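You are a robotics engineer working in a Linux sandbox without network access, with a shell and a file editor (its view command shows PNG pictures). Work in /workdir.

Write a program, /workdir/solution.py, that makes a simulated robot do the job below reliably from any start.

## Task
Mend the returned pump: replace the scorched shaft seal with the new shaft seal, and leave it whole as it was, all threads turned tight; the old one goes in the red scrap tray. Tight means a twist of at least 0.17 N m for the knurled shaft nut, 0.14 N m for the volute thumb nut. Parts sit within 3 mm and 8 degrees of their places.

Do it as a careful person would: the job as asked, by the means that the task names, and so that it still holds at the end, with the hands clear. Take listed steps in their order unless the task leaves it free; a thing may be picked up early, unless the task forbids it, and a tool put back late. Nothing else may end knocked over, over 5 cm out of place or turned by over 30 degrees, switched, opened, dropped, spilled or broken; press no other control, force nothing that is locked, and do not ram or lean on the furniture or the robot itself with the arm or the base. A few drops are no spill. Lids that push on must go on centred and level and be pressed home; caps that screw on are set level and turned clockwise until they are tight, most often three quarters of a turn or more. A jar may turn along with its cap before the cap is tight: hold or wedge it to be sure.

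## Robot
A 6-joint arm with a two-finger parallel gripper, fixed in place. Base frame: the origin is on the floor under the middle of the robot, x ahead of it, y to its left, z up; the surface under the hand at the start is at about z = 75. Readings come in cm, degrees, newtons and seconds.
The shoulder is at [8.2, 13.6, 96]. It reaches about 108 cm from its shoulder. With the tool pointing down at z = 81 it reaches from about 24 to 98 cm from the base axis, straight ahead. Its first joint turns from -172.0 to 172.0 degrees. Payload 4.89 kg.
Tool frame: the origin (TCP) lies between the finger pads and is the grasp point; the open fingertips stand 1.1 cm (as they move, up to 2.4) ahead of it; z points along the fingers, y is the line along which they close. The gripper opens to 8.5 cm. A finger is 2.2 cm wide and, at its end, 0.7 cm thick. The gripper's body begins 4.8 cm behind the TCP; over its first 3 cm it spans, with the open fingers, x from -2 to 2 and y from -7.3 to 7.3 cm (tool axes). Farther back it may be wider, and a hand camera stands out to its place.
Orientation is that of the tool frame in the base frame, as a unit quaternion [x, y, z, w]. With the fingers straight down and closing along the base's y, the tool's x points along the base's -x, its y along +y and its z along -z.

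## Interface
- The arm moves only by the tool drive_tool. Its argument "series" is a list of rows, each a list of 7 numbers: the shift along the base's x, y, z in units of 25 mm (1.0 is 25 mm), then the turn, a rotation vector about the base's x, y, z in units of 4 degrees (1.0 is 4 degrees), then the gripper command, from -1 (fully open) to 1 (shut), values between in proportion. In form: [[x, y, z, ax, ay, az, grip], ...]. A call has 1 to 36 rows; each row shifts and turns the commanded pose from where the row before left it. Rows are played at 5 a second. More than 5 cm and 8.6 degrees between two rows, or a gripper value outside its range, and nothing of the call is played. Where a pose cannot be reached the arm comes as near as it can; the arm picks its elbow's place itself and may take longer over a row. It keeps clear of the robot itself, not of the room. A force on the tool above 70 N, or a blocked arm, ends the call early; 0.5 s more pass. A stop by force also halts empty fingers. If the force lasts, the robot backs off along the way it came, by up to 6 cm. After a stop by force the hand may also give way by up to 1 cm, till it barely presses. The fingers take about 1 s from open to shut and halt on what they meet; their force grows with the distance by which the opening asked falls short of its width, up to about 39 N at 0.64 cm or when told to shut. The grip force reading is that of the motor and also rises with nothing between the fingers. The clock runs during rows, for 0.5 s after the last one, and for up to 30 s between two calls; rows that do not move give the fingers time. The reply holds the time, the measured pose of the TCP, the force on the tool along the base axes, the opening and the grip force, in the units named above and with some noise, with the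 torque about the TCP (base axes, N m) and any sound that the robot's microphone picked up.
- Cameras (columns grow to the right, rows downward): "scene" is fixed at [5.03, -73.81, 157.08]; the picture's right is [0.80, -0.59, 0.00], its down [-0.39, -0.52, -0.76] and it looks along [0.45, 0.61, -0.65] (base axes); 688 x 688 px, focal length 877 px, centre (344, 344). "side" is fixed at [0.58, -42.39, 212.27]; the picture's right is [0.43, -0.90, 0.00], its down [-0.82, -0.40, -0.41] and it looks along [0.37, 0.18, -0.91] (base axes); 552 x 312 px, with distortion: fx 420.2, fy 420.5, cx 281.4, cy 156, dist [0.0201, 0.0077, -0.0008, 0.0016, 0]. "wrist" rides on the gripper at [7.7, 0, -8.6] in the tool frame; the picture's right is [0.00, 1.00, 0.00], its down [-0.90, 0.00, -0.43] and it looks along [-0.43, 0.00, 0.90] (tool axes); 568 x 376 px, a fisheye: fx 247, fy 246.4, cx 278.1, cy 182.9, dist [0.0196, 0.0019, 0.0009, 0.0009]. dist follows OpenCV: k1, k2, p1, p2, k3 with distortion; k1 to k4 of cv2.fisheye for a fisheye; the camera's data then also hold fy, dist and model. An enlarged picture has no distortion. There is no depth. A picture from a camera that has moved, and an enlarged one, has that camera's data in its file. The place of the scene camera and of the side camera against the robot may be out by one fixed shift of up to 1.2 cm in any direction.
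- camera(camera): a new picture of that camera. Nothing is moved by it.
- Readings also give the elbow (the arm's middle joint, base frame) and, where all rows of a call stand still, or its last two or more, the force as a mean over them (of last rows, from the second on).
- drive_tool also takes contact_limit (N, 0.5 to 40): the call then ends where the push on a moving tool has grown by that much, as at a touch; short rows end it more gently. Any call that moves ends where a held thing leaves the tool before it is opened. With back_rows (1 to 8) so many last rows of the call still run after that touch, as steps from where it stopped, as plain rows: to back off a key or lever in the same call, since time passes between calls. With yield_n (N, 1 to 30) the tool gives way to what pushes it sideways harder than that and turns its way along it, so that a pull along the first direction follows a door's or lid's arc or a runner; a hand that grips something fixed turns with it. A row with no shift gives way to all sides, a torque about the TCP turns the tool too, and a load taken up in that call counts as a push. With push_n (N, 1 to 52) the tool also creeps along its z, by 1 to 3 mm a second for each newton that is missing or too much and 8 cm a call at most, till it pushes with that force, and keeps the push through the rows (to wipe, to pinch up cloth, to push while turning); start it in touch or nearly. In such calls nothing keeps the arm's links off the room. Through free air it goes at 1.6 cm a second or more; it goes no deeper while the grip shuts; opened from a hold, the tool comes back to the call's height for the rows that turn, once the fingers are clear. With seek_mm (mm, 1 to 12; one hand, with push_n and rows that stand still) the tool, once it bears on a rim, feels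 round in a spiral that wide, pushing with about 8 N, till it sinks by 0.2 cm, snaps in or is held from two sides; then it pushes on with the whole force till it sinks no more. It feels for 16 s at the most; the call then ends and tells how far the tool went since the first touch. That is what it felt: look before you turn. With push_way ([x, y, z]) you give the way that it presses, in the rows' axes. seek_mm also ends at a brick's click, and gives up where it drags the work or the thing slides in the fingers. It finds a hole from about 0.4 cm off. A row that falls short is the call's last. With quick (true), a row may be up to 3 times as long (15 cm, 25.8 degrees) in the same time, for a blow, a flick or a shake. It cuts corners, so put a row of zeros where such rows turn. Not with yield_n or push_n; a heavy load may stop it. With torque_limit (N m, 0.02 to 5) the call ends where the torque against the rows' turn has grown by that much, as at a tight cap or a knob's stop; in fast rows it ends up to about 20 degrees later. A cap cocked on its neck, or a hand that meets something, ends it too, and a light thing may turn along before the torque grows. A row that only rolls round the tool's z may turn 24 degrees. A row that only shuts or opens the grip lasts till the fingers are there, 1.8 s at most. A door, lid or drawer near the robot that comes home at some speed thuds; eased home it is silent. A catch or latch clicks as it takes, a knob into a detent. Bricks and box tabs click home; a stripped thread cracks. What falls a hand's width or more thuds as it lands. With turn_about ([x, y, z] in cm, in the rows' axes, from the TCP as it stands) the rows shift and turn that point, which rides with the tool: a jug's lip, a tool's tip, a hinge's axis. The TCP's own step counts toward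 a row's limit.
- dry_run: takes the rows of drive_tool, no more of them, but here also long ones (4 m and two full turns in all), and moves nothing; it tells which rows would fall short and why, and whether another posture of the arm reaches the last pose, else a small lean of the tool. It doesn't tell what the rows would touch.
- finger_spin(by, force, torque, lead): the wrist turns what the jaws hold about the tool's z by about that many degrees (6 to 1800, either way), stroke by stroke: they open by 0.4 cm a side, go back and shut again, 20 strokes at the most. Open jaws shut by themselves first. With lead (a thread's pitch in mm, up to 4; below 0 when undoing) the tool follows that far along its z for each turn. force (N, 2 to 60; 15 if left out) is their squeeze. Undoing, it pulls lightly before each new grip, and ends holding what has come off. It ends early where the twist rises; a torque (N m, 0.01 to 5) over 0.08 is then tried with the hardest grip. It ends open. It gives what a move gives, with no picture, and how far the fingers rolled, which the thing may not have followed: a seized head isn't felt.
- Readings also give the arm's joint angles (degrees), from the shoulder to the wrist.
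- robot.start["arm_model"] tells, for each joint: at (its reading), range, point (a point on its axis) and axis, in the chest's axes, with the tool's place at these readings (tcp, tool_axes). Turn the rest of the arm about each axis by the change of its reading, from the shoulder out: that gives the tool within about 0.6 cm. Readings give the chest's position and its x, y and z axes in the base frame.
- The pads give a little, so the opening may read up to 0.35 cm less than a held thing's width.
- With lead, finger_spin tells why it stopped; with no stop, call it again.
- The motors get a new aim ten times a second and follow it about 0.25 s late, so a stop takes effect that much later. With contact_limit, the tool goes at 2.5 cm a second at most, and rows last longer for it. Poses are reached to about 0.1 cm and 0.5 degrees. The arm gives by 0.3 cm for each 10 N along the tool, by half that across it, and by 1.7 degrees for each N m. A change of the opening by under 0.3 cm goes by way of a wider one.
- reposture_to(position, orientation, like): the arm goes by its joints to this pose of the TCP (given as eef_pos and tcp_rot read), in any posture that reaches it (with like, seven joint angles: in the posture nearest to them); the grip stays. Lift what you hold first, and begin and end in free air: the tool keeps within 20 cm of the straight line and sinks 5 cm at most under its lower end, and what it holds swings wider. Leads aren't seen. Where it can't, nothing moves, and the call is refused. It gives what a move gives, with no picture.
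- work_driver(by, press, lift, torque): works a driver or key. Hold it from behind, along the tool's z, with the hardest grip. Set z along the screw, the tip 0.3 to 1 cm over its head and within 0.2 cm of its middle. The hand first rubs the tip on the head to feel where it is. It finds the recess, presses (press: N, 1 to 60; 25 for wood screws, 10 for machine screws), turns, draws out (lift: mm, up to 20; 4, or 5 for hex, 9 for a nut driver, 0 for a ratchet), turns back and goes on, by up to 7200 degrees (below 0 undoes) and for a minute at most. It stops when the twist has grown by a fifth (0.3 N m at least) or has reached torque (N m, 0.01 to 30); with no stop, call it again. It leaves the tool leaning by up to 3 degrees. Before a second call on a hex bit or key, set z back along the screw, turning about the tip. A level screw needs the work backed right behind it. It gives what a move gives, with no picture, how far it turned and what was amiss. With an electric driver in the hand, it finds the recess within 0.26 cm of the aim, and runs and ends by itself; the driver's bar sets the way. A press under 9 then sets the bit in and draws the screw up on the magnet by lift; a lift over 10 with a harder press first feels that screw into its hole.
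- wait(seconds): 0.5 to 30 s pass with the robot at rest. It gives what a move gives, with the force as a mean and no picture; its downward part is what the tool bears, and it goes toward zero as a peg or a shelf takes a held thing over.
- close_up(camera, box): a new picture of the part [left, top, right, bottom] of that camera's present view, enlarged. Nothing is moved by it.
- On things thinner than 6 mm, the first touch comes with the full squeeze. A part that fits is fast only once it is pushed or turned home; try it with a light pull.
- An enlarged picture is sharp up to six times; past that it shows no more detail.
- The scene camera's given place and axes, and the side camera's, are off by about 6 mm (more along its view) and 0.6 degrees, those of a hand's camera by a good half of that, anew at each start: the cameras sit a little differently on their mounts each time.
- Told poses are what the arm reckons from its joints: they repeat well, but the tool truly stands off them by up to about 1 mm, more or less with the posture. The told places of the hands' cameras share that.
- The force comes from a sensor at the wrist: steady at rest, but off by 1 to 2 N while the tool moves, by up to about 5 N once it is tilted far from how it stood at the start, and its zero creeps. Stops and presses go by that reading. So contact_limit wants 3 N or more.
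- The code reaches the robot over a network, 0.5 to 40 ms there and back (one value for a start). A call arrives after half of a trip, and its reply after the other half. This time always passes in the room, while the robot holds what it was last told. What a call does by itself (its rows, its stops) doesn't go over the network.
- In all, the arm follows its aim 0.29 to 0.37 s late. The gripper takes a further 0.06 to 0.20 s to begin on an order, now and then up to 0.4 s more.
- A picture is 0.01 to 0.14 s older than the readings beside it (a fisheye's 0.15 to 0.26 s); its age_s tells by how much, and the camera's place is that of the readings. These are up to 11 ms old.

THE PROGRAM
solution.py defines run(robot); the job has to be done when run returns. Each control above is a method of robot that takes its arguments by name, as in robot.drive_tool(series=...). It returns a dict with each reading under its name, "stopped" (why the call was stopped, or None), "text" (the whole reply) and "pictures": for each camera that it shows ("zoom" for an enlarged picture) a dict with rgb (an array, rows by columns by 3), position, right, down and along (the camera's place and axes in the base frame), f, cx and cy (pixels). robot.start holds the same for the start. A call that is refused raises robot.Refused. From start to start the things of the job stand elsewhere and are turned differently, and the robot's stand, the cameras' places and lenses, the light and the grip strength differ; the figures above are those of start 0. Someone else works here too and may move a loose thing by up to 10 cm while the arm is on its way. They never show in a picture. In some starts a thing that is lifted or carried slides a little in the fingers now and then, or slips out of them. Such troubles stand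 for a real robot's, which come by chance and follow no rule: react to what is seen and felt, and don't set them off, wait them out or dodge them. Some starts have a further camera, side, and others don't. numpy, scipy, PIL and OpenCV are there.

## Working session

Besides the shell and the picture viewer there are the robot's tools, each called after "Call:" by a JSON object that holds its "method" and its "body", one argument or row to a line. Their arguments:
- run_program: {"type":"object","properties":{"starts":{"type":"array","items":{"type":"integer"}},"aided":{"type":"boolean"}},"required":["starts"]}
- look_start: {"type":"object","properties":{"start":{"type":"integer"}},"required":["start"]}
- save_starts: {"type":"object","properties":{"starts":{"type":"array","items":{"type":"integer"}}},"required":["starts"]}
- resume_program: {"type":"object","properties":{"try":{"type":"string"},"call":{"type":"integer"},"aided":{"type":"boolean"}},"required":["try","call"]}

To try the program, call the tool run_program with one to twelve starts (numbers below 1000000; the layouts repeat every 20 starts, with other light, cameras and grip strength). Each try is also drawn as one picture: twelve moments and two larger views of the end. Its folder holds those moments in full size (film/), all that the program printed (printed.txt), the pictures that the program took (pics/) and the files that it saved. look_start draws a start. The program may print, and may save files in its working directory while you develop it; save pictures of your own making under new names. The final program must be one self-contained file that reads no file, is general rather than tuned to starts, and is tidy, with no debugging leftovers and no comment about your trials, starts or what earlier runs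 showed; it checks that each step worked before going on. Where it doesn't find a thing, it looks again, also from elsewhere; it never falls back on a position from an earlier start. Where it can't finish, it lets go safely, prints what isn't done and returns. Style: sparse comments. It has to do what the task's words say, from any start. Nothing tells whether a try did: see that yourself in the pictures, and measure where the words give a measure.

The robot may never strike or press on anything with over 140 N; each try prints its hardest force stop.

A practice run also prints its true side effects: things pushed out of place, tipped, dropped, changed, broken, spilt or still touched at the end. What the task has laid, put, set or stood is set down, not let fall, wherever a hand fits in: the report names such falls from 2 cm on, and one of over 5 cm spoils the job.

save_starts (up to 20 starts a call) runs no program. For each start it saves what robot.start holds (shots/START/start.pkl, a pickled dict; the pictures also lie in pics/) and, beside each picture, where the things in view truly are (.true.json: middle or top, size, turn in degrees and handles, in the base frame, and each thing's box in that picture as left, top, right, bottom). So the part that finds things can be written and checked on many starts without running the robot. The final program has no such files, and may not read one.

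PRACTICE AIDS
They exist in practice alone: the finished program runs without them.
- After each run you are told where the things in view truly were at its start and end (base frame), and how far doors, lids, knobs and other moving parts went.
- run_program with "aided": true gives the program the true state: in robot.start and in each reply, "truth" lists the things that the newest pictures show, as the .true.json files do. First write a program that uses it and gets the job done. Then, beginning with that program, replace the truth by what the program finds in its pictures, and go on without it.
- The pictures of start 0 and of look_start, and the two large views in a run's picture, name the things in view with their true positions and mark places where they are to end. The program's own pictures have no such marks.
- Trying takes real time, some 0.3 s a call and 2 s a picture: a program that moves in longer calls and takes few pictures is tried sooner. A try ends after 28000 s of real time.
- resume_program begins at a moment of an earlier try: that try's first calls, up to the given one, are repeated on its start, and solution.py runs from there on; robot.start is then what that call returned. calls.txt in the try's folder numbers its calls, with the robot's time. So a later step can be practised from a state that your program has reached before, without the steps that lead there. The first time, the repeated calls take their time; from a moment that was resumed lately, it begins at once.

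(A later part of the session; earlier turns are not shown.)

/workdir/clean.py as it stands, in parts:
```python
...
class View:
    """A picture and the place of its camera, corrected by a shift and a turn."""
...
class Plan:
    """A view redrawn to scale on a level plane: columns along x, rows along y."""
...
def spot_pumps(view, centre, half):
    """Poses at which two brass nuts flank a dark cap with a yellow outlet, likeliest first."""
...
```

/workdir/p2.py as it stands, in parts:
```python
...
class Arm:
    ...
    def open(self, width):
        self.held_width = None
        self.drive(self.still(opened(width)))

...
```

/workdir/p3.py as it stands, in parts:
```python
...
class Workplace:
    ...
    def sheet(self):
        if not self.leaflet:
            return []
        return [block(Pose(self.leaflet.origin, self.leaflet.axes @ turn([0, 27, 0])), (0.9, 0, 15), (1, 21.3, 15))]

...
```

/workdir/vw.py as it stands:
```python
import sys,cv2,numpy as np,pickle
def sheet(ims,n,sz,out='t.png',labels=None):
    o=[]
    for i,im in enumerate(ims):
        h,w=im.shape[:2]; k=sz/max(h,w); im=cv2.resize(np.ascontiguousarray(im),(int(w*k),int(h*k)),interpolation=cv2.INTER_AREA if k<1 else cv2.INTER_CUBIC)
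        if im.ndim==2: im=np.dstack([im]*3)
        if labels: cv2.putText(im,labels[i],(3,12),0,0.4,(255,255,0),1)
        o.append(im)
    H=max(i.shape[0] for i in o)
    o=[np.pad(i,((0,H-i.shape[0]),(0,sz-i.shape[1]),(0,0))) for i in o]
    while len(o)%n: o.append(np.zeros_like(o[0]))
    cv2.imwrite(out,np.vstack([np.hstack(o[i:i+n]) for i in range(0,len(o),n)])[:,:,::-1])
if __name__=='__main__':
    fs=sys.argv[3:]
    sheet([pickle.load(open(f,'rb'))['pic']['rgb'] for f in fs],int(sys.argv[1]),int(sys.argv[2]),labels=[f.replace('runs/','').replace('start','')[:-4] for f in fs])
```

Call:
{"method": "run_program", "body": {
  "starts": [7,101,102,104,105,109,110,111,112,113,114,115],
  "aided": true
}}

```text
start 7: the program ran to its end; ended at 1190 s after 708 calls; force stops 0; side effects: none; picture: runs/021_start7/film.png
truly, at the start (base frame, cm): new shaft seal middle [38.5, -51.1, 75.9], turned -54.0 degrees; pump volute middle [23.2, -62.8, 94.1], turned -135.0 degrees; knurled shaft nut middle [24.0, -63.6, 95.4], turned -135.0 degrees; volute thumb nut middle [27.8, -59.8, 95.8], turned -135.0 degrees; volute thumb nut middle [20.2, -67.5, 95.8], turned -135.0 degrees; red scrap tray top [14.8, -84.1, 75.4], turned -135.0 degrees
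truly, at the end (base frame, cm): new shaft seal middle [24.0, -63.7, 91.9], turned -55.0 degrees; pump volute middle [23.2, -62.9, 94.1], turned -135.0 degrees; volute thumb nut middle [27.8, -59.8, 95.8], turned -147.0 degrees; volute thumb nut middle [20.2, -67.5, 95.8], turned -131.0 degrees; scorched shaft seal middle [14.7, -84.1, 76.3], turned -135.0 degrees; red scrap tray top [14.8, -84.1, 75.4], turned -135.0 degrees; red scrap tray middle [14.8, -84.1, 76.7], turned -135.0 degrees; leaflet middle [49.4, -71.8, 88.3], turned -136.0 degrees
Done: the pump has its new seal and all three nuts are tight.

start 101: the program ran to its end; ended at 1438 s after 845 calls; force stops 0; side effects: none; picture: runs/021_start101/film.png
truly, at the start (base frame, cm): new shaft seal middle [36.9, -57.4, 75.9], turned -169.0 degrees; pump volute middle [23.2, -62.8, 94.1], turned -135.0 degrees; volute thumb nut middle [27.9, -59.8, 95.8], turned -135.0 degrees; volute thumb nut middle [20.2, -67.5, 95.8], turned -135.0 degrees; red scrap tray top [14.8, -84.1, 75.4], turned -135.0 degrees
truly, at the end (base frame, cm): new shaft seal middle [24.1, -63.6, 91.9], turned -171.0 degrees; pump volute middle [23.3, -62.8, 94.1], turned -135.0 degrees; volute thumb nut middle [27.9, -59.8, 95.8], turned 172.0 degrees; volute thumb nut middle [20.2, -67.5, 95.8], turned -135.0 degrees; scorched shaft seal middle [14.9, -84.3, 76.3], turned -135.0 degrees; red scrap tray top [14.8, -84.1, 75.4], turned -135.0 degrees; red scrap tray middle [14.8, -84.1, 76.7], turned -135.0 degrees
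Done: the pump has its new seal and all three nuts are tight.

start 102: the program ran to its end; ended at 184 s after 54 calls; force stops 0; side effects: none; picture: runs/021_start102/film.png
truly, at the start (base frame, cm): new shaft seal middle [43.8, -53.0, 75.9], turned -94.0 degrees; pump volute middle [26.8, -59.3, 94.1], turned -135.0 degrees; volute thumb nut middle [31.4, -56.3, 95.8], turned -135.0 degrees; volute thumb nut middle [23.8, -63.9, 95.8], turned -135.0 degrees; red scrap tray top [18.4, -80.6, 75.4], turned -135.0 degrees
truly, at the end (base frame, cm): new shaft seal middle [43.8, -53.0, 75.9], turned -94.0 degrees; pump volute middle [26.8, -59.3, 94.1], turned -135.0 degrees; volute thumb nut middle [31.4, -56.3, 95.8], turned -135.0 degrees; volute thumb nut middle [23.8, -63.9, 95.8], turned -135.0 degrees; red scrap tray top [18.4, -80.6, 75.4], turned -135.0 degrees
Stopped: the pump was not found. Not done: take off the left thumb nut; take off the right thumb nut; take off the volute; take off the shaft nut; take off the impeller; put the scorched seal in the scrap tray; fit the new seal; fit the impeller; fit the shaft nut; tighten the shaft nut; fit the volute; fit the left thumb nut; fit the right thumb nut; tighten the thumb nuts.
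ution.py", line 576, in open
    self.drive(self.still(opened(width)))
    ~~~~~~~~~~^^^^^^^^^^^^^^^^^^^^^^^^^^^
  File "solution.py", line 527, in drive
    self.read(self.robot.drive_tool(series=series, **options))
              ~~~~~~~~~~~~~~~~~~~~~^^^^^^^^^^^^^^^^^^^^^^^^^^
  File "solution.py", line 1467, in w
    r = fn(**k); Spy.calls += 1
           ~~~~~~~~~~~~^^
Refused: -1.0070588235294116 is not a number from -1 to 1

start 104: the program ran to its end; ended at 1167 s after 705 calls; force stops 0; side effects: none; picture: runs/021_start104/film.png
truly, at the start (base frame, cm): new shaft seal middle [31.1, -44.4, 75.9], turned 1.0 degrees; pump volute middle [19.7, -59.3, 94.1], turned -135.0 degrees; knurled shaft nut middle [20.5, -60.1, 95.4], turned -135.0 degrees; volute thumb nut middle [24.3, -56.3, 95.8], turned -135.0 degrees; volute thumb nut middle [16.7, -63.9, 95.8], turned -135.0 degrees; red scrap tray top [11.3, -80.6, 75.4], turned -135.0 degrees
truly, at the end (base frame, cm): new shaft seal middle [20.5, -60.1, 91.9], turned 0.0 degrees; pump volute middle [19.7, -59.3, 94.1], turned -136.0 degrees; knurled shaft nut middle [20.5, -60.1, 95.4], turned -130.0 degrees; volute thumb nut middle [24.3, -56.3, 95.8], turned -140.0 degrees; volute thumb nut middle [16.7, -63.9, 95.8], turned -130.0 degrees; scorched shaft seal middle [11.3, -80.7, 76.3], turned -135.0 degrees; red scrap tray top [11.3, -80.6, 75.4], turned -135.0 degrees; red scrap tray middle [11.3, -80.6, 76.7], turned -135.0 degrees; leaflet middle [51.2, -58.1, 88.3], turned -125.0 degrees
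Done: the pump has its new seal and all three nuts are tight.

start 105: the program ran to its end; ended at 1197 s after 715 calls; force stops 0; side effects: none; picture: runs/021_start105/film.png
truly, at the start (base frame, cm): new shaft seal middle [27.4, -42.9, 75.9], turned 175.0 degrees; pump volute middle [19.7, -52.2, 94.1], turned -135.0 degrees; knurled shaft nut middle [20.5, -53.0, 95.4], turned -135.0 degrees; volute thumb nut middle [24.3, -49.2, 95.8], turned -135.0 degrees; volute thumb nut middle [16.7, -56.9, 95.8], turned -135.0 degrees; red scrap tray top [11.3, -73.5, 75.4], turned -135.0 degrees; leaflet middle [52.2, -55.0, 88.3], turned -139.0 degrees
truly, at the end (base frame, cm): new shaft seal middle [20.5, -53.1, 91.9], turned -171.0 degrees; pump volute middle [19.7, -52.2, 94.1], turned -135.0 degrees; knurled shaft nut middle [20.5, -53.0, 95.4], turned -130.0 degrees; volute thumb nut middle [24.3, -49.2, 95.8], turned -145.0 degrees; volute thumb nut middle [16.7, -56.9, 95.8], turned -123.0 degrees; scorched shaft seal middle [11.3, -73.6, 76.3], turned -135.0 degrees; red scrap tray top [11.3, -73.5, 75.4], turned -135.0 degrees; red scrap tray middle [11.3, -73.5, 76.7], turned -135.0 degrees; leaflet middle [52.2, -55.0, 88.3], turned -139.0 degrees
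Done: the pump has its new seal and all three nuts are tight.

start 109: the program ran to its end; ended at 1212 s after 730 calls; force stops 0; side effects: none; picture: runs/021_start109/film.png
truly, at the start (base frame, cm): new shaft seal middle [33.5, -56.8, 75.9], turned 22.0 degrees; pump volute middle [16.1, -62.8, 94.1], turned -135.0 degrees; knurled shaft nut middle [17.0, -63.6, 95.4], turned -135.0 degrees; volute thumb nut middle [20.8, -59.8, 95.8], turned -135.0 degrees; volute thumb nut middle [13.1, -67.5, 95.8], turned -135.0 degrees; red scrap tray top [7.8, -84.1, 75.4], turned -135.0 degrees
truly, at the end (base frame, cm): new shaft seal middle [17.0, -63.6, 91.9], turned 21.0 degrees; pump volute middle [16.2, -62.9, 94.1], turned -135.0 degrees; knurled shaft nut middle [17.0, -63.6, 95.4], turned -130.0 degrees; volute thumb nut middle [20.8, -59.8, 95.8], turned -153.0 degrees; volute thumb nut middle [13.1, -67.5, 95.8], turned -121.0 degrees; scorched shaft seal middle [7.7, -84.2, 76.3], turned -135.0 degrees; red scrap tray top [7.8, -84.1, 75.4], turned -135.0 degrees; red scrap tray middle [7.8, -84.1, 76.7], turned -135.0 degrees; leaflet middle [45.3, -70.8, 88.3], turned -133.0 degrees
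Done: the pump has its new seal and all three nuts are tight.

start 110: the program ran to its end; ended at 33 s after 40 calls; force stops 0; side effects: none; picture: runs/021_start110/film.png
truly, at the start (base frame, cm): new shaft seal middle [35.9, -46.6, 75.9], turned 160.0 degrees; pump volute middle [23.2, -55.8, 94.1], turned -135.0 degrees; knurled shaft nut middle [24.0, -56.6, 95.4], turned -135.0 degrees; volute thumb nut middle [27.8, -52.8, 95.8], turned -135.0 degrees; volute thumb nut middle [20.2, -60.4, 95.8], turned -135.0 degrees; red scrap tray top [14.8, -77.1, 75.4], turned -135.0 degrees
truly, at the end (base frame, cm): new shaft seal middle [35.9, -46.6, 75.9], turned 160.0 degrees; pump volute middle [23.2, -55.8, 94.1], turned -135.0 degrees; knurled shaft nut middle [24.0, -56.6, 95.4], turned -135.0 degrees; volute thumb nut middle [27.8, -52.8, 95.8], turned -135.0 degrees; volute thumb nut middle [20.2, -60.4, 95.8], turned -135.0 degrees; red scrap tray top [14.8, -77.1, 75.4], turned -135.0 degrees
Stopped: the pump was not found. Not done: take off the left thumb nut; take off the right thumb nut; take off the volute; take off the shaft nut; take off the impeller; put the scorched seal in the scrap tray; fit the new seal; fit the impeller; fit the shaft nut; tighten the shaft nut; fit the volute; fit the left thumb nut; fit the right thumb nut; tighten the thumb nuts.
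ution.py", line 576, in open
    self.drive(self.still(opened(width)))
    ~~~~~~~~~~^^^^^^^^^^^^^^^^^^^^^^^^^^^
  File "solution.py", line 527, in drive
    self.read(self.robot.drive_tool(series=series, **options))
              ~~~~~~~~~~~~~~~~~~~~~^^^^^^^^^^^^^^^^^^^^^^^^^^
  File "solution.py", line 1467, in w
    r = fn(**k); Spy.calls += 1
           ~~~~~~~~~~~~^^
Refused: -1.0023529411764707 is not a number from -1 to 1

start 111: the program ran to its end; ended at 1194 s after 724 calls; force stops 0; side effects: none; picture: runs/021_start111/film.png
truly, at the start (base frame, cm): new shaft seal middle [37.5, -48.8, 75.9], turned -178.0 degrees; pump volute middle [23.2, -55.8, 94.1], turned -135.0 degrees; knurled shaft nut middle [24.0, -56.6, 95.4], turned -135.0 degrees; volute thumb nut middle [27.9, -52.8, 95.8], turned -135.0 degrees; volute thumb nut middle [20.2, -60.4, 95.8], turned -135.0 degrees; red scrap tray top [14.8, -77.1, 75.4], turned -135.0 degrees
truly, at the end (base frame, cm): new shaft seal middle [24.0, -56.6, 91.9], turned -179.0 degrees; pump volute middle [23.3, -55.8, 94.1], turned -135.0 degrees; knurled shaft nut middle [24.0, -56.6, 95.4], turned -137.0 degrees; volute thumb nut middle [27.9, -52.8, 95.8], turned -153.0 degrees; volute thumb nut middle [20.2, -60.4, 95.8], turned -131.0 degrees; scorched shaft seal middle [14.7, -77.0, 76.3], turned -135.0 degrees; red scrap tray top [14.8, -77.1, 75.4], turned -135.0 degrees; red scrap tray middle [14.8, -77.1, 76.7], turned -135.0 degrees
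Done: the pump has its new seal and all three nuts are tight.

start 112: the program ran to its end; ended at 1419 s after 847 calls; force stops 0; side effects: none; picture: runs/021_start112/film.png
truly, at the start (base frame, cm): new shaft seal middle [34.5, -81.9, 75.9], turned 75.0 degrees; pump volute middle [26.7, -66.4, 94.1], turned -135.0 degrees; volute thumb nut middle [31.4, -63.4, 95.8], turned -135.0 degrees; volute thumb nut middle [23.7, -71.0, 95.8], turned -135.0 degrees; red scrap tray top [18.4, -87.7, 75.4], turned -135.0 degrees
truly, at the end (base frame, cm): new shaft seal middle [27.5, -67.1, 91.9], turned 73.0 degrees; pump volute middle [26.8, -66.4, 94.1], turned -135.0 degrees; volute thumb nut middle [31.4, -63.4, 95.8], turned -80.0 degrees; volute thumb nut middle [23.7, -71.0, 95.8], turned -149.0 degrees; scorched shaft seal middle [18.3, -87.8, 76.3], turned -135.0 degrees; red scrap tray top [18.4, -87.7, 75.4], turned -135.0 degrees; red scrap tray middle [18.4, -87.7, 76.7], turned -135.0 degrees
Done: the pump has its new seal and all three nuts are tight.

start 113: the program ran to its end; ended at 1272 s after 763 calls; force stops 0; side effects: none; picture: runs/021_start113/film.png
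truly, at the start (base frame, cm): new shaft seal middle [30.2, -41.1, 75.9], turned 100.0 degrees; pump volute middle [33.8, -52.2, 94.1], turned -135.0 degrees; knurled shaft nut middle [34.6, -53.0, 95.4], turned -135.0 degrees; volute thumb nut middle [38.5, -49.2, 95.8], turned -135.0 degrees; volute thumb nut middle [30.8, -56.9, 95.8], turned -135.0 degrees; red scrap tray top [25.5, -73.5, 75.4], turned -135.0 degrees
truly, at the end (base frame, cm): new shaft seal middle [34.6, -53.0, 91.9], turned 102.0 degrees; pump volute middle [33.9, -52.2, 94.1], turned -135.0 degrees; knurled shaft nut middle [34.6, -53.0, 95.4], turned -101.0 degrees; volute thumb nut middle [38.5, -49.2, 95.8], turned -150.0 degrees; volute thumb nut middle [30.8, -56.9, 95.8], turned -148.0 degrees; scorched shaft seal middle [25.3, -73.5, 76.3], turned -135.0 degrees; red scrap tray top [25.5, -73.5, 75.4], turned -135.0 degrees; red scrap tray middle [25.5, -73.5, 76.7], turned -135.0 degrees
Done: the pump has its new seal and all three nuts are tight.

start 114: the program ran to its end; ended at 33 s after 43 calls; force stops 0; side effects: none; picture: runs/021_start114/film.png
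truly, at the start (base frame, cm): new shaft seal middle [42.1, -46.1, 75.9], turned -179.0 degrees; pump volute middle [26.8, -45.2, 94.1], turned -135.0 degrees; volute thumb nut middle [31.4, -42.2, 95.8], turned -135.0 degrees; volute thumb nut middle [23.7, -49.8, 95.8], turned -135.0 degrees; red scrap tray top [18.4, -66.5, 75.4], turned -135.0 degrees
truly, at the end (base frame, cm): new shaft seal middle [42.1, -46.1, 75.9], turned -179.0 degrees; pump volute middle [26.8, -45.2, 94.1], turned -135.0 degrees; volute thumb nut middle [31.4, -42.2, 95.8], turned -135.0 degrees; volute thumb nut middle [23.7, -49.8, 95.8], turned -135.0 degrees; red scrap tray top [18.4, -66.5, 75.4], turned -135.0 degrees
Stopped: the pump was not found. Not done: take off the left thumb nut; take off the right thumb nut; take off the volute; take off the shaft nut; take off the impeller; put the scorched seal in the scrap tray; fit the new seal; fit the impeller; fit the shaft nut; tighten the shaft nut; fit the volute; fit the left thumb nut; fit the right thumb nut; tighten the thumb nuts.
ution.py", line 576, in open
    self.drive(self.still(opened(width)))
    ~~~~~~~~~~^^^^^^^^^^^^^^^^^^^^^^^^^^^
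  File "solution.py", line 527, in drive
    self.read(self.robot.drive_tool(series=series, **options))
              ~~~~~~~~~~~~~~~~~~~~~^^^^^^^^^^^^^^^^^^^^^^^^^^
  File "solution.py", line 1467, in w
    r = fn(**k); Spy.calls += 1
           ~~~~~~~~~~~~^^
Refused: -1.0070588235294116 is not a number from -1 to 1

start 115: the program ran to its end; ended at 148 s after 49 calls; force stops 0; side effects: none; picture: runs/021_start115/film.png
truly, at the start (base frame, cm): new shaft seal middle [31.9, -51.1, 75.9], turned -73.0 degrees; pump volute middle [16.2, -55.8, 94.1], turned -135.0 degrees; volute thumb nut middle [20.8, -52.8, 95.8], turned -135.0 degrees; volute thumb nut middle [13.2, -60.4, 95.8], turned -135.0 degrees; red scrap tray top [7.8, -77.1, 75.4], turned -135.0 degrees
truly, at the end (base frame, cm): new shaft seal middle [31.9, -51.1, 75.9], turned -73.0 degrees; pump volute middle [16.2, -55.8, 94.1], turned -135.0 degrees; volute thumb nut middle [20.8, -52.8, 95.8], turned -135.0 degrees; volute thumb nut middle [13.2, -60.4, 95.8], turned -135.0 degrees; red scrap tray top [7.8, -77.1, 75.4], turned -135.0 degrees; red scrap tray middle [7.8, -77.1, 76.7], turned -135.0 degrees
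Stopped: the pump was not found. Not done: take off the left thumb nut; take off the right thumb nut; take off the volute; take off the shaft nut; take off the impeller; put the scorched seal in the scrap tray; fit the new seal; fit the impeller; fit the shaft nut; tighten the shaft nut; fit the volute; fit the left thumb nut; fit the right thumb nut; tighten the thumb nuts.
lution.py", line 576, in open
    self.drive(self.still(opened(width)))
    ~~~~~~~~~~^^^^^^^^^^^^^^^^^^^^^^^^^^^
  File "solution.py", line 527, in drive
    self.read(self.robot.drive_tool(series=series, **options))
              ~~~~~~~~~~~~~~~~~~~~~^^^^^^^^^^^^^^^^^^^^^^^^^^
  File "solution.py", line 1467, in w
    r = fn(**k); Spy.calls += 1
           ~~~~~~~~~~~~^^
Refused: -1.004705882352941 is not a number from -1 to 1
```

```bash
cd /workdir && cp p?.py bak/; for s in 102 110 114 115; do echo == $s; head -12 runs/021_start$s/log.txt | cut -c1-150 | grep -v "^ *File\|^    "; ls runs/021_start$s/pics | grep png | tr '\n' ' '; echo; done; cd dev; python3 - <<'E'
from lib import *
import os
def load(f):
    d=json.load(open(f[:-3]+'json')); d={k:(np.array(v) if isinstance(v,list) else v) for k,v in d.items()}
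    d['rgb']=cv2.imread(f)[:,:,::-1]; return View(d)
ims=[];lab=[]
for s,t in ((102,(27.6,-60.1)),(110,(24,-56.6)),(114,(27.6,-46)),(115,(17,-56.6))):
    fs=sorted(glob.glob(f'/workdir/runs/021_start{s}/pics/*.png'))
    for f in [x for x in fs if '000_scene' in x]+[x for x in fs if '/000_' not in x][:3]:
        v=load(f); plan=Plan(v,np.array([*t,96.2]),10,0.06)
        ims.append(plan.rgb); ps=spot_pumps(v,np.array([20.,0,96.2]),90) if 'zoom' not in f else []
        lab.append(f'{s} {os.path.basename(f)} {len(ps)}'); print(lab[-1],[(p.origin,round(p.fit,2)) for p in ps[:2]])
sheet(ims,8,200,'/workdir/t.png',lab)
E
```

```text
== 102
LEVER [0.072, -3.233, -11.09]
   !! 1 1.1 [-17.49, -74.19, 112.94] ["out of reach, approached as far as the arm can: row 1 (row 1: the arm would meet the robot's body; short by 1."
   !! 3 1.9 [-17.51, -74.21, 112.9] ["out of reach, approached as far as the arm can: row 1 (row 1: the arm would meet the robot's body; short by 3."]
   !! 5 3.2 [-17.51, -74.21, 112.91] ["out of reach, approached as far as the arm can: row 1 (row 1: the arm would meet the robot's body; short by 3."
   !! 8 4.4 [-17.51, -74.21, 112.91] ["out of reach, approached as far as the arm can: row 1 (row 1: the arm would meet the robot's body; short by 3."
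   !! 10 5.2 [-17.51, -74.22, 112.91] ["out of reach, approached as far as the arm can: row 1 (row 1: the arm would meet the robot's body; short by 3.
   !! 12 6.1 [-17.51, -74.21, 112.91] ["out of reach, approached as far as the arm can: row 1 (row 1: the arm would meet the robot's body; short by 4.
   !! 14 7.2 [-17.51, -74.22, 112.91] ["out of reach, approached as far as the arm can: row 1 (row 1: the arm would meet the robot's body; short by 3.
   !! 16 8.3 [-17.51, -74.22, 112.91] ["out of reach, approached as far as the arm can: row 1 (row 1: the arm would meet the robot's body; short by 3.
   !! 18 9.3 [-17.51, -74.22, 112.91] ["out of reach, approached as far as the arm can: row 1 (row 1: the arm would meet the robot's body; short by 2.
   !! 20 10.4 [-17.51, -74.22, 112.91] ["out of reach, approached as far as the arm can: row 1 (row 1: the arm would meet the robot's body; short by 3
   !! 22 11.5 [-17.51, -74.22, 112.91] ["out of reach, approached as far as the arm can: row 1 (row 1: the arm would meet the robot's body; short by 3
000_scene.png 000_side.png 000_wrist.png 002_wrist.png 004_wrist.png 006_wrist.png 007_scene.png 009_wrist.png 011_wrist.png 013_wrist.png 015_wrist.png 018_wrist.png 020_wrist.png 022_wrist.png 024_wrist.png 026_wrist.png 030_wrist.png 065_wrist.png 069_wrist.png 
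== 110
LEVER [-0.097, -3.25, -11.137]
   !! 1 1.2 [-28.98, -71.94, 112.7] ["out of reach, approached as far as the arm can: row 1 (row 1: the arm would meet the robot's body; short by 3."]
   !! 3 2.5 [-28.99, -71.94, 112.7] ["out of reach, approached as far as the arm can: row 1 (row 1: the arm would meet the robot's body; short by 3."]
   !! 6 3.6 [-28.99, -71.93, 112.7] ["out of reach, approached as far as the arm can: row 1 (row 1: the arm would meet the robot's body; short by 3."]
   !! 8 4.5 [-28.99, -71.93, 112.7] ["out of reach, approached as far as the arm can: row 1 (row 1: the arm would meet the robot's body; short by 3."]
   !! 10 5.5 [-28.99, -71.94, 112.7] ["out of reach, approached as far as the arm can: row 1 (row 1: the arm would meet the robot's body; short by 4."
   !! 12 6.7 [-28.99, -71.93, 112.7] ["out of reach, approached as far as the arm can: row 1 (row 1: the arm would meet the robot's body; short by 3."
   !! 14 7.8 [-28.99, -71.94, 112.7] ["out of reach, approached as far as the arm can: row 1 (row 1: the arm would meet the robot's body; short by 2."
   !! 16 8.9 [-28.99, -71.93, 112.7] ["out of reach, approached as far as the arm can: row 1 (row 1: the arm would meet the robot's body; short by 3."
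   !! 18 10.0 [-28.99, -71.93, 112.7] ["out of reach, approached as far as the arm can: row 1 (row 1: the arm would meet the robot's body; short by 4.
   !! 20 11.1 [-28.99, -71.93, 112.7] ["out of reach, approached as far as the arm can: row 1 (row 1: the arm would meet the robot's body; short by 3.
   !! 22 12.4 [-28.99, -71.93, 112.7] ["out of reach, approached as far as the arm can: row 1 (row 1: the arm would meet the robot's body; short by 1.
000_scene.png 000_side.png 000_wrist.png 002_wrist.png 004_wrist.png 005_scene.png 007_wrist.png 009_wrist.png 011_wrist.png 013_wrist.png 016_wrist.png 018_wrist.png 020_wrist.png 022_wrist.png 026_wrist.png 040_wrist.png 043_wrist.png 
== 114
LEVER [0.005, -3.116, -10.936]
   !! 1 1.8 [-13.77, -73.85, 112.84] ["out of reach, approached as far as the arm can: row 1 (row 1: the arm would meet the robot's body; short by 0."
   !! 3 2.7 [-13.77, -73.85, 112.83] ["out of reach, approached as far as the arm can: row 1 (row 1: the arm would meet the robot's body; short by 3."
   !! 5 4.1 [-13.77, -73.85, 112.83] ["out of reach, approached as far as the arm can: row 1 (row 1: the arm would meet the robot's body; short by 3."
   !! 8 5.4 [-13.77, -73.85, 112.83] ["out of reach, approached as far as the arm can: row 1 (row 1: the arm would meet the robot's body; short by 3."
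   !! 10 6.3 [-13.77, -73.85, 112.83] ["out of reach, approached as far as the arm can: row 1 (row 1: the arm would meet the robot's body; short by 3.
   !! 12 7.3 [-13.77, -73.85, 112.83] ["out of reach, approached as far as the arm can: row 1 (row 1: the arm would meet the robot's body; short by 3.
   !! 14 8.5 [-13.77, -73.85, 112.83] ["out of reach, approached as far as the arm can: row 1 (row 1: the arm would meet the robot's body; short by 4.
   !! 16 9.6 [-13.77, -73.85, 112.83] ["out of reach, approached as far as the arm can: row 1 (row 1: the arm would meet the robot's body; short by 3.
   !! 18 10.7 [-13.77, -73.85, 112.83] ["out of reach, approached as far as the arm can: row 1 (row 1: the arm would meet the robot's body; short by 2
   !! 20 11.8 [-13.77, -73.85, 112.83] ["out of reach, approached as far as the arm can: row 1 (row 1: the arm would meet the robot's body; short by 3
   !! 22 13.0 [-13.77, -73.85, 112.83] ["out of reach, approached as far as the arm can: row 1 (row 1: the arm would meet the robot's body; short by 4
000_scene.png 000_side.png 000_wrist.png 002_wrist.png 004_wrist.png 006_wrist.png 007_scene.png 009_wrist.png 011_wrist.png 013_wrist.png 015_wrist.png 018_wrist.png 020_wrist.png 022_wrist.png 024_wrist.png 026_wrist.png 029_wrist.png 042_wrist.png 047_wrist.png 
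== 115
LEVER [0.051, -3.288, -11.146]
   !! 1 1.1 [-17.08, -74.19, 112.76] ["out of reach, approached as far as the arm can: row 1 (row 1: the arm would meet the robot's body; short by 1."
   !! 3 2.1 [-17.08, -74.19, 112.76] ["out of reach, approached as far as the arm can: row 1 (row 1: the arm would meet the robot's body; short by 3."
   !! 5 3.3 [-17.08, -74.19, 112.76] ["out of reach, approached as far as the arm can: row 1 (row 1: the arm would meet the robot's body; short by 3."
   !! 8 4.3 [-17.08, -74.19, 112.76] ["out of reach, approached as far as the arm can: row 1 (row 1: the arm would meet the robot's body; short by 3."
   !! 10 5.1 [-17.08, -74.19, 112.76] ["out of reach, approached as far as the arm can: row 1 (row 1: the arm would meet the robot's body; short by 4.
   !! 12 6.2 [-17.08, -74.19, 112.76] ["out of reach, approached as far as the arm can: row 1 (row 1: the arm would meet the robot's body; short by 3.
   !! 14 7.2 [-17.08, -74.19, 112.76] ["out of reach, approached as far as the arm can: row 1 (row 1: the arm would meet the robot's body; short by 3.
   !! 16 8.2 [-17.08, -74.19, 112.76] ["out of reach, approached as far as the arm can: row 1 (row 1: the arm would meet the robot's body; short by 2.
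   !! 18 9.2 [-17.08, -74.19, 112.76] ["out of reach, approached as far as the arm can: row 1 (row 1: the arm would meet the robot's body; short by 3.
   !! 20 10.2 [-17.08, -74.19, 112.76] ["out of reach, approached as far as the arm can: row 1 (row 1: the arm would meet the robot's body; short by 3
   !! 22 11.2 [-17.08, -74.19, 112.76] ["out of reach, approached as far as the arm can: row 1 (row 1: the arm would meet the robot's body; short by 4
000_scene.png 000_side.png 000_wrist.png 002_wrist.png 004_wrist.png 006_wrist.png 007_scene.png 009_wrist.png 011_wrist.png 013_wrist.png 015_wrist.png 017_wrist.png 020_wrist.png 022_wrist.png 024_wrist.png 027_wrist.png 058_wrist.png 063_wrist.png 
102 000_scene.png 2 [(array([ 27.45, -60.89,  96.2 ]), np.float64(0.76)), (array([ 24.52, -59.52,  96.2 ]), np.float64(0.13))]
102 002_wrist.png 0 []
102 004_wrist.png 0 []
102 006_wrist.png 0 []
110 000_scene.png 1 [(array([ 24.01, -58.81,  96.2 ]), np.float64(0.88))]
110 002_wrist.png 0 []
110 004_wrist.png 0 []
110 005_scene.png 1 [(array([ 24.01, -58.8 ,  96.2 ]), np.float64(0.88))]
114 000_scene.png 2 [(array([ 27.87, -44.33,  96.2 ]), np.float64(0.64)), (array([ 24.64, -42.8 ,  96.2 ]), np.float64(0.29))]
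114 002_wrist.png 0 []
114 004_wrist.png 0 []
114 006_wrist.png 0 []
115 000_scene.png 1 [(array([ 16.37, -56.65,  96.2 ]), np.float64(0.79))]
115 002_wrist.png 0 []
115 004_wrist.png 0 []
115 006_wrist.png 0 []
```

View /workdir/t.png

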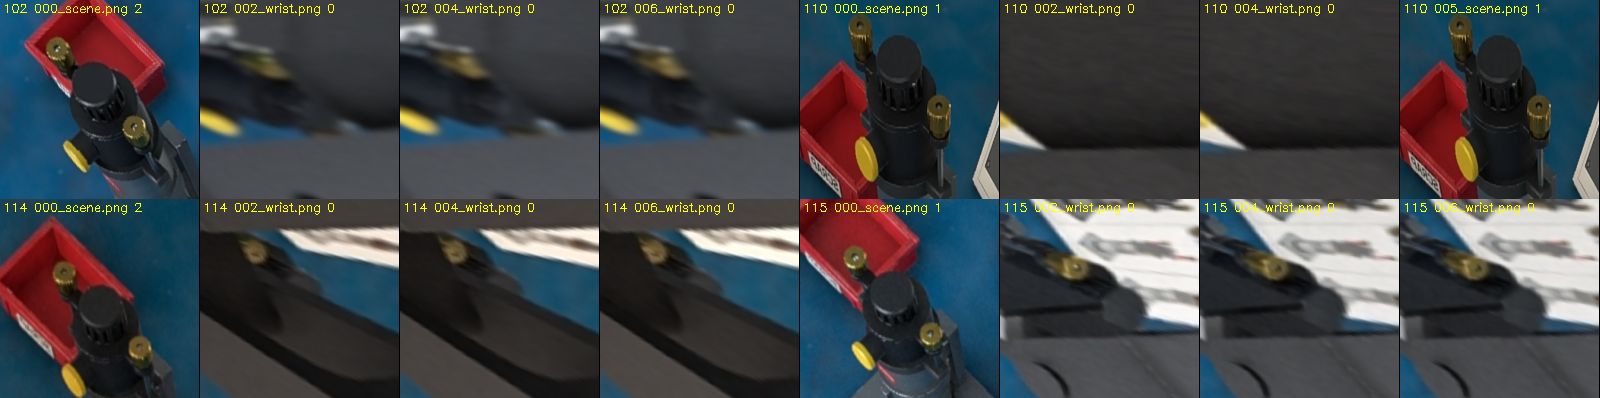

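```bash
cd /workdir && python3 - <<'E'
import pickle,numpy as np
for i in range(20):
    st=pickle.load(open(f'shots/{i}/start.pkl','rb')); print(i,st['eef_pos'],np.round(st['tcp_rot'],2),st['joint angles'],st['chest position'],np.round(st['chest axes'][0],2))
E
head -3 runs/021_start110/moves.txt | cut -c1-420; for s in 42 150 195; do head -2 runs/011_start$s/moves.txt 2>/dev/null | cut -c1-200; done; grep -n "def find_pump" -A16 runs/011_start150/solution.py
```

```text
0 [47.12, 7.03, 119.48] [0. 1. 0. 0.] [-9.1, -12.5, 0.0, 93.4, 80.9, 90.0, -9.0] [0.01, -0.0, 96.01] [1. 0. 0.]
1 [29.54, -37.11, 122.23] [0. 1. 0. 0.] [-75.3, -8.7, 0.0, 86.3, 77.6, 90.0, -75.3] [-0.01, 0.01, 96.0] [1. 0. 0.]
2 [8.0, -46.72, 120.28] [0. 1. 0. 0.] [-104.2, -5.3, 0.0, 86.2, 81.0, 90.0, -104.2] [-0.0, 0.01, 96.01] [ 1. -0.  0.]
3 [19.89, -46.63, 123.29] [0. 1. 0. 0.] [-89.4, -1.9, 0.0, 78.5, 76.7, 90.0, -89.4] [-0.0, 0.03, 96.0] [ 1. -0.  0.]
4 [21.4, -45.97, 120.5] [ 0.  1. -0.  0.] [-87.5, -2.9, 0.0, 83.7, 80.9, 90.0, -87.5] [0.02, -0.01, 95.99] [1. 0. 0.]
5 [-26.1, -73.06, 112.69] [0. 1. 0. 0.] [-123.4, 47.7, 0.0, 24.0, 71.7, 90.0, -123.3] [-0.02, -0.01, 95.99] [ 1. -0.  0.]
6 [18.45, -43.74, 124.52] [ 0.  1. -0.  0.] [-91.2, -5.9, 0.0, 80.5, 74.7, 90.0, -91.3] [-0.01, -0.01, 96.0] [ 1. -0.  0.]
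7 [47.15, -30.29, 117.97] [0. 1. 0. 0.] [-51.6, 0.4, 0.0, 84.2, 84.6, 90.0, -51.6] [0.01, -0.01, 95.98] [ 1. -0.  0.]
8 [31.83, -46.89, 117.8] [ 0.  1.  0. -0.] [-75.6, 3.8, 0.0, 80.9, 84.7, 90.1, -75.6] [-0.01, 0.02, 95.99] [ 1. -0.  0.]
9 [19.19, -41.33, 124.74] [0. 1. 0. 0.] [-90.3, -8.7, 0.0, 82.5, 73.9, 90.0, -90.3] [0.0, -0.0, 96.0] [1. 0. 0.]
10 [28.75, -37.72, 120.06] [ 0.  1. -0.  0.] [-76.6, -9.1, 0.0, 89.9, 80.8, 90.0, -76.6] [0.01, 0.01, 95.99] [1. 0. 0.]
11 [-3.13, -55.93, 121.85] [0. 1. 0. 0.] [-112.9, 9.1, 0.0, 69.0, 78.1, 90.0, -112.9] [0.01, -0.01, 96.01] [ 1. -0.  0.]
12 [47.33, -30.01, 121.03] [ 0.  1.  0. -0.] [-51.2, 0.9, 0.0, 79.1, 80.0, 90.0, -51.1] [0.01, -0.01, 96.0] [ 1. -0.  0.]
13 [41.79, -22.55, 125.06] [-0.  1.  0. -0.] [-50.6, -9.9, 0.0, 83.0, 73.0, 90.1, -50.7] [0.01, -0.01, 96.01] [1. 0. 0.]
14 [28.33, -48.39, 117.2] [0. 1. 0. 0.] [-79.8, 3.4, 0.0, 82.3, 85.7, 90.0, -79.8] [0.02, 0.01, 95.97] [1. 0. 0.]
15 [16.28, -49.49, 119.32] [-0.  1. -0. -0.] [-93.4, -0.2, 0.0, 82.9, 82.8, 90.4, -93.6] [-0.0, -0.0, 95.98] [ 1. -0.  0.]
16 [-15.51, -75.99, 112.62] [0. 1. 0. 0.] [-115.6, 45.4, 0.0, 28.4, 73.6, 89.9, -115.6] [-0.0, 0.02, 95.97] [ 1. -0.  0.]
17 [-4.39, -53.88, 118.35] [0. 1. 0. 0.] [-115.0, 5.8, 0.0, 77.9, 83.7, 90.0, -115.1] [-0.02, -0.0, 96.01] [1. 0. 0.]
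18 [6.07, -47.96, 121.94] [0. 1. 0. 0.] [-106.1, -3.2, 0.0, 81.8, 78.6, 90.0, -106.1] [0.01, -0.01, 96.01] [ 1. -0.  0.]
19 [43.42, -23.35, 125.77] [ 0.  1. -0.  0.] [-49.7, -7.3, 0.0, 79.8, 72.6, 90.0, -49.6] [-0.01, -0.01, 96.0] [ 1. -0.  0.]
c1 t=1.2 n=17 {} p=[-28.98, -71.94, 112.7] q7=-125.6 F=[0.1, 0.6, 0.1] Tz=0.01 w=8.51 ["out of reach, approached as far as the arm can: row 1 (row 1: the arm would meet the robot's body; short by 3."]
c3 t=2.5 n=17 {} p=[-28.99, -71.94, 112.7] q7=-125.6 F=[0.1, 0.6, -0.1] Tz=0.02 w=8.51 ["out of reach, approached as far as the arm can: row 1 (row 1: the arm would meet the robot's body; short by 3."]
c6 t=3.6 n=17 {} p=[-28.99, -71.93, 112.7] q7=-125.6 F=[0.3, 0.4, -0.4] Tz=0.01 w=8.51 ["out of reach, approached as far as the arm can: row 1 (row 1: the arm would meet the robot's body; short by 3."]
```

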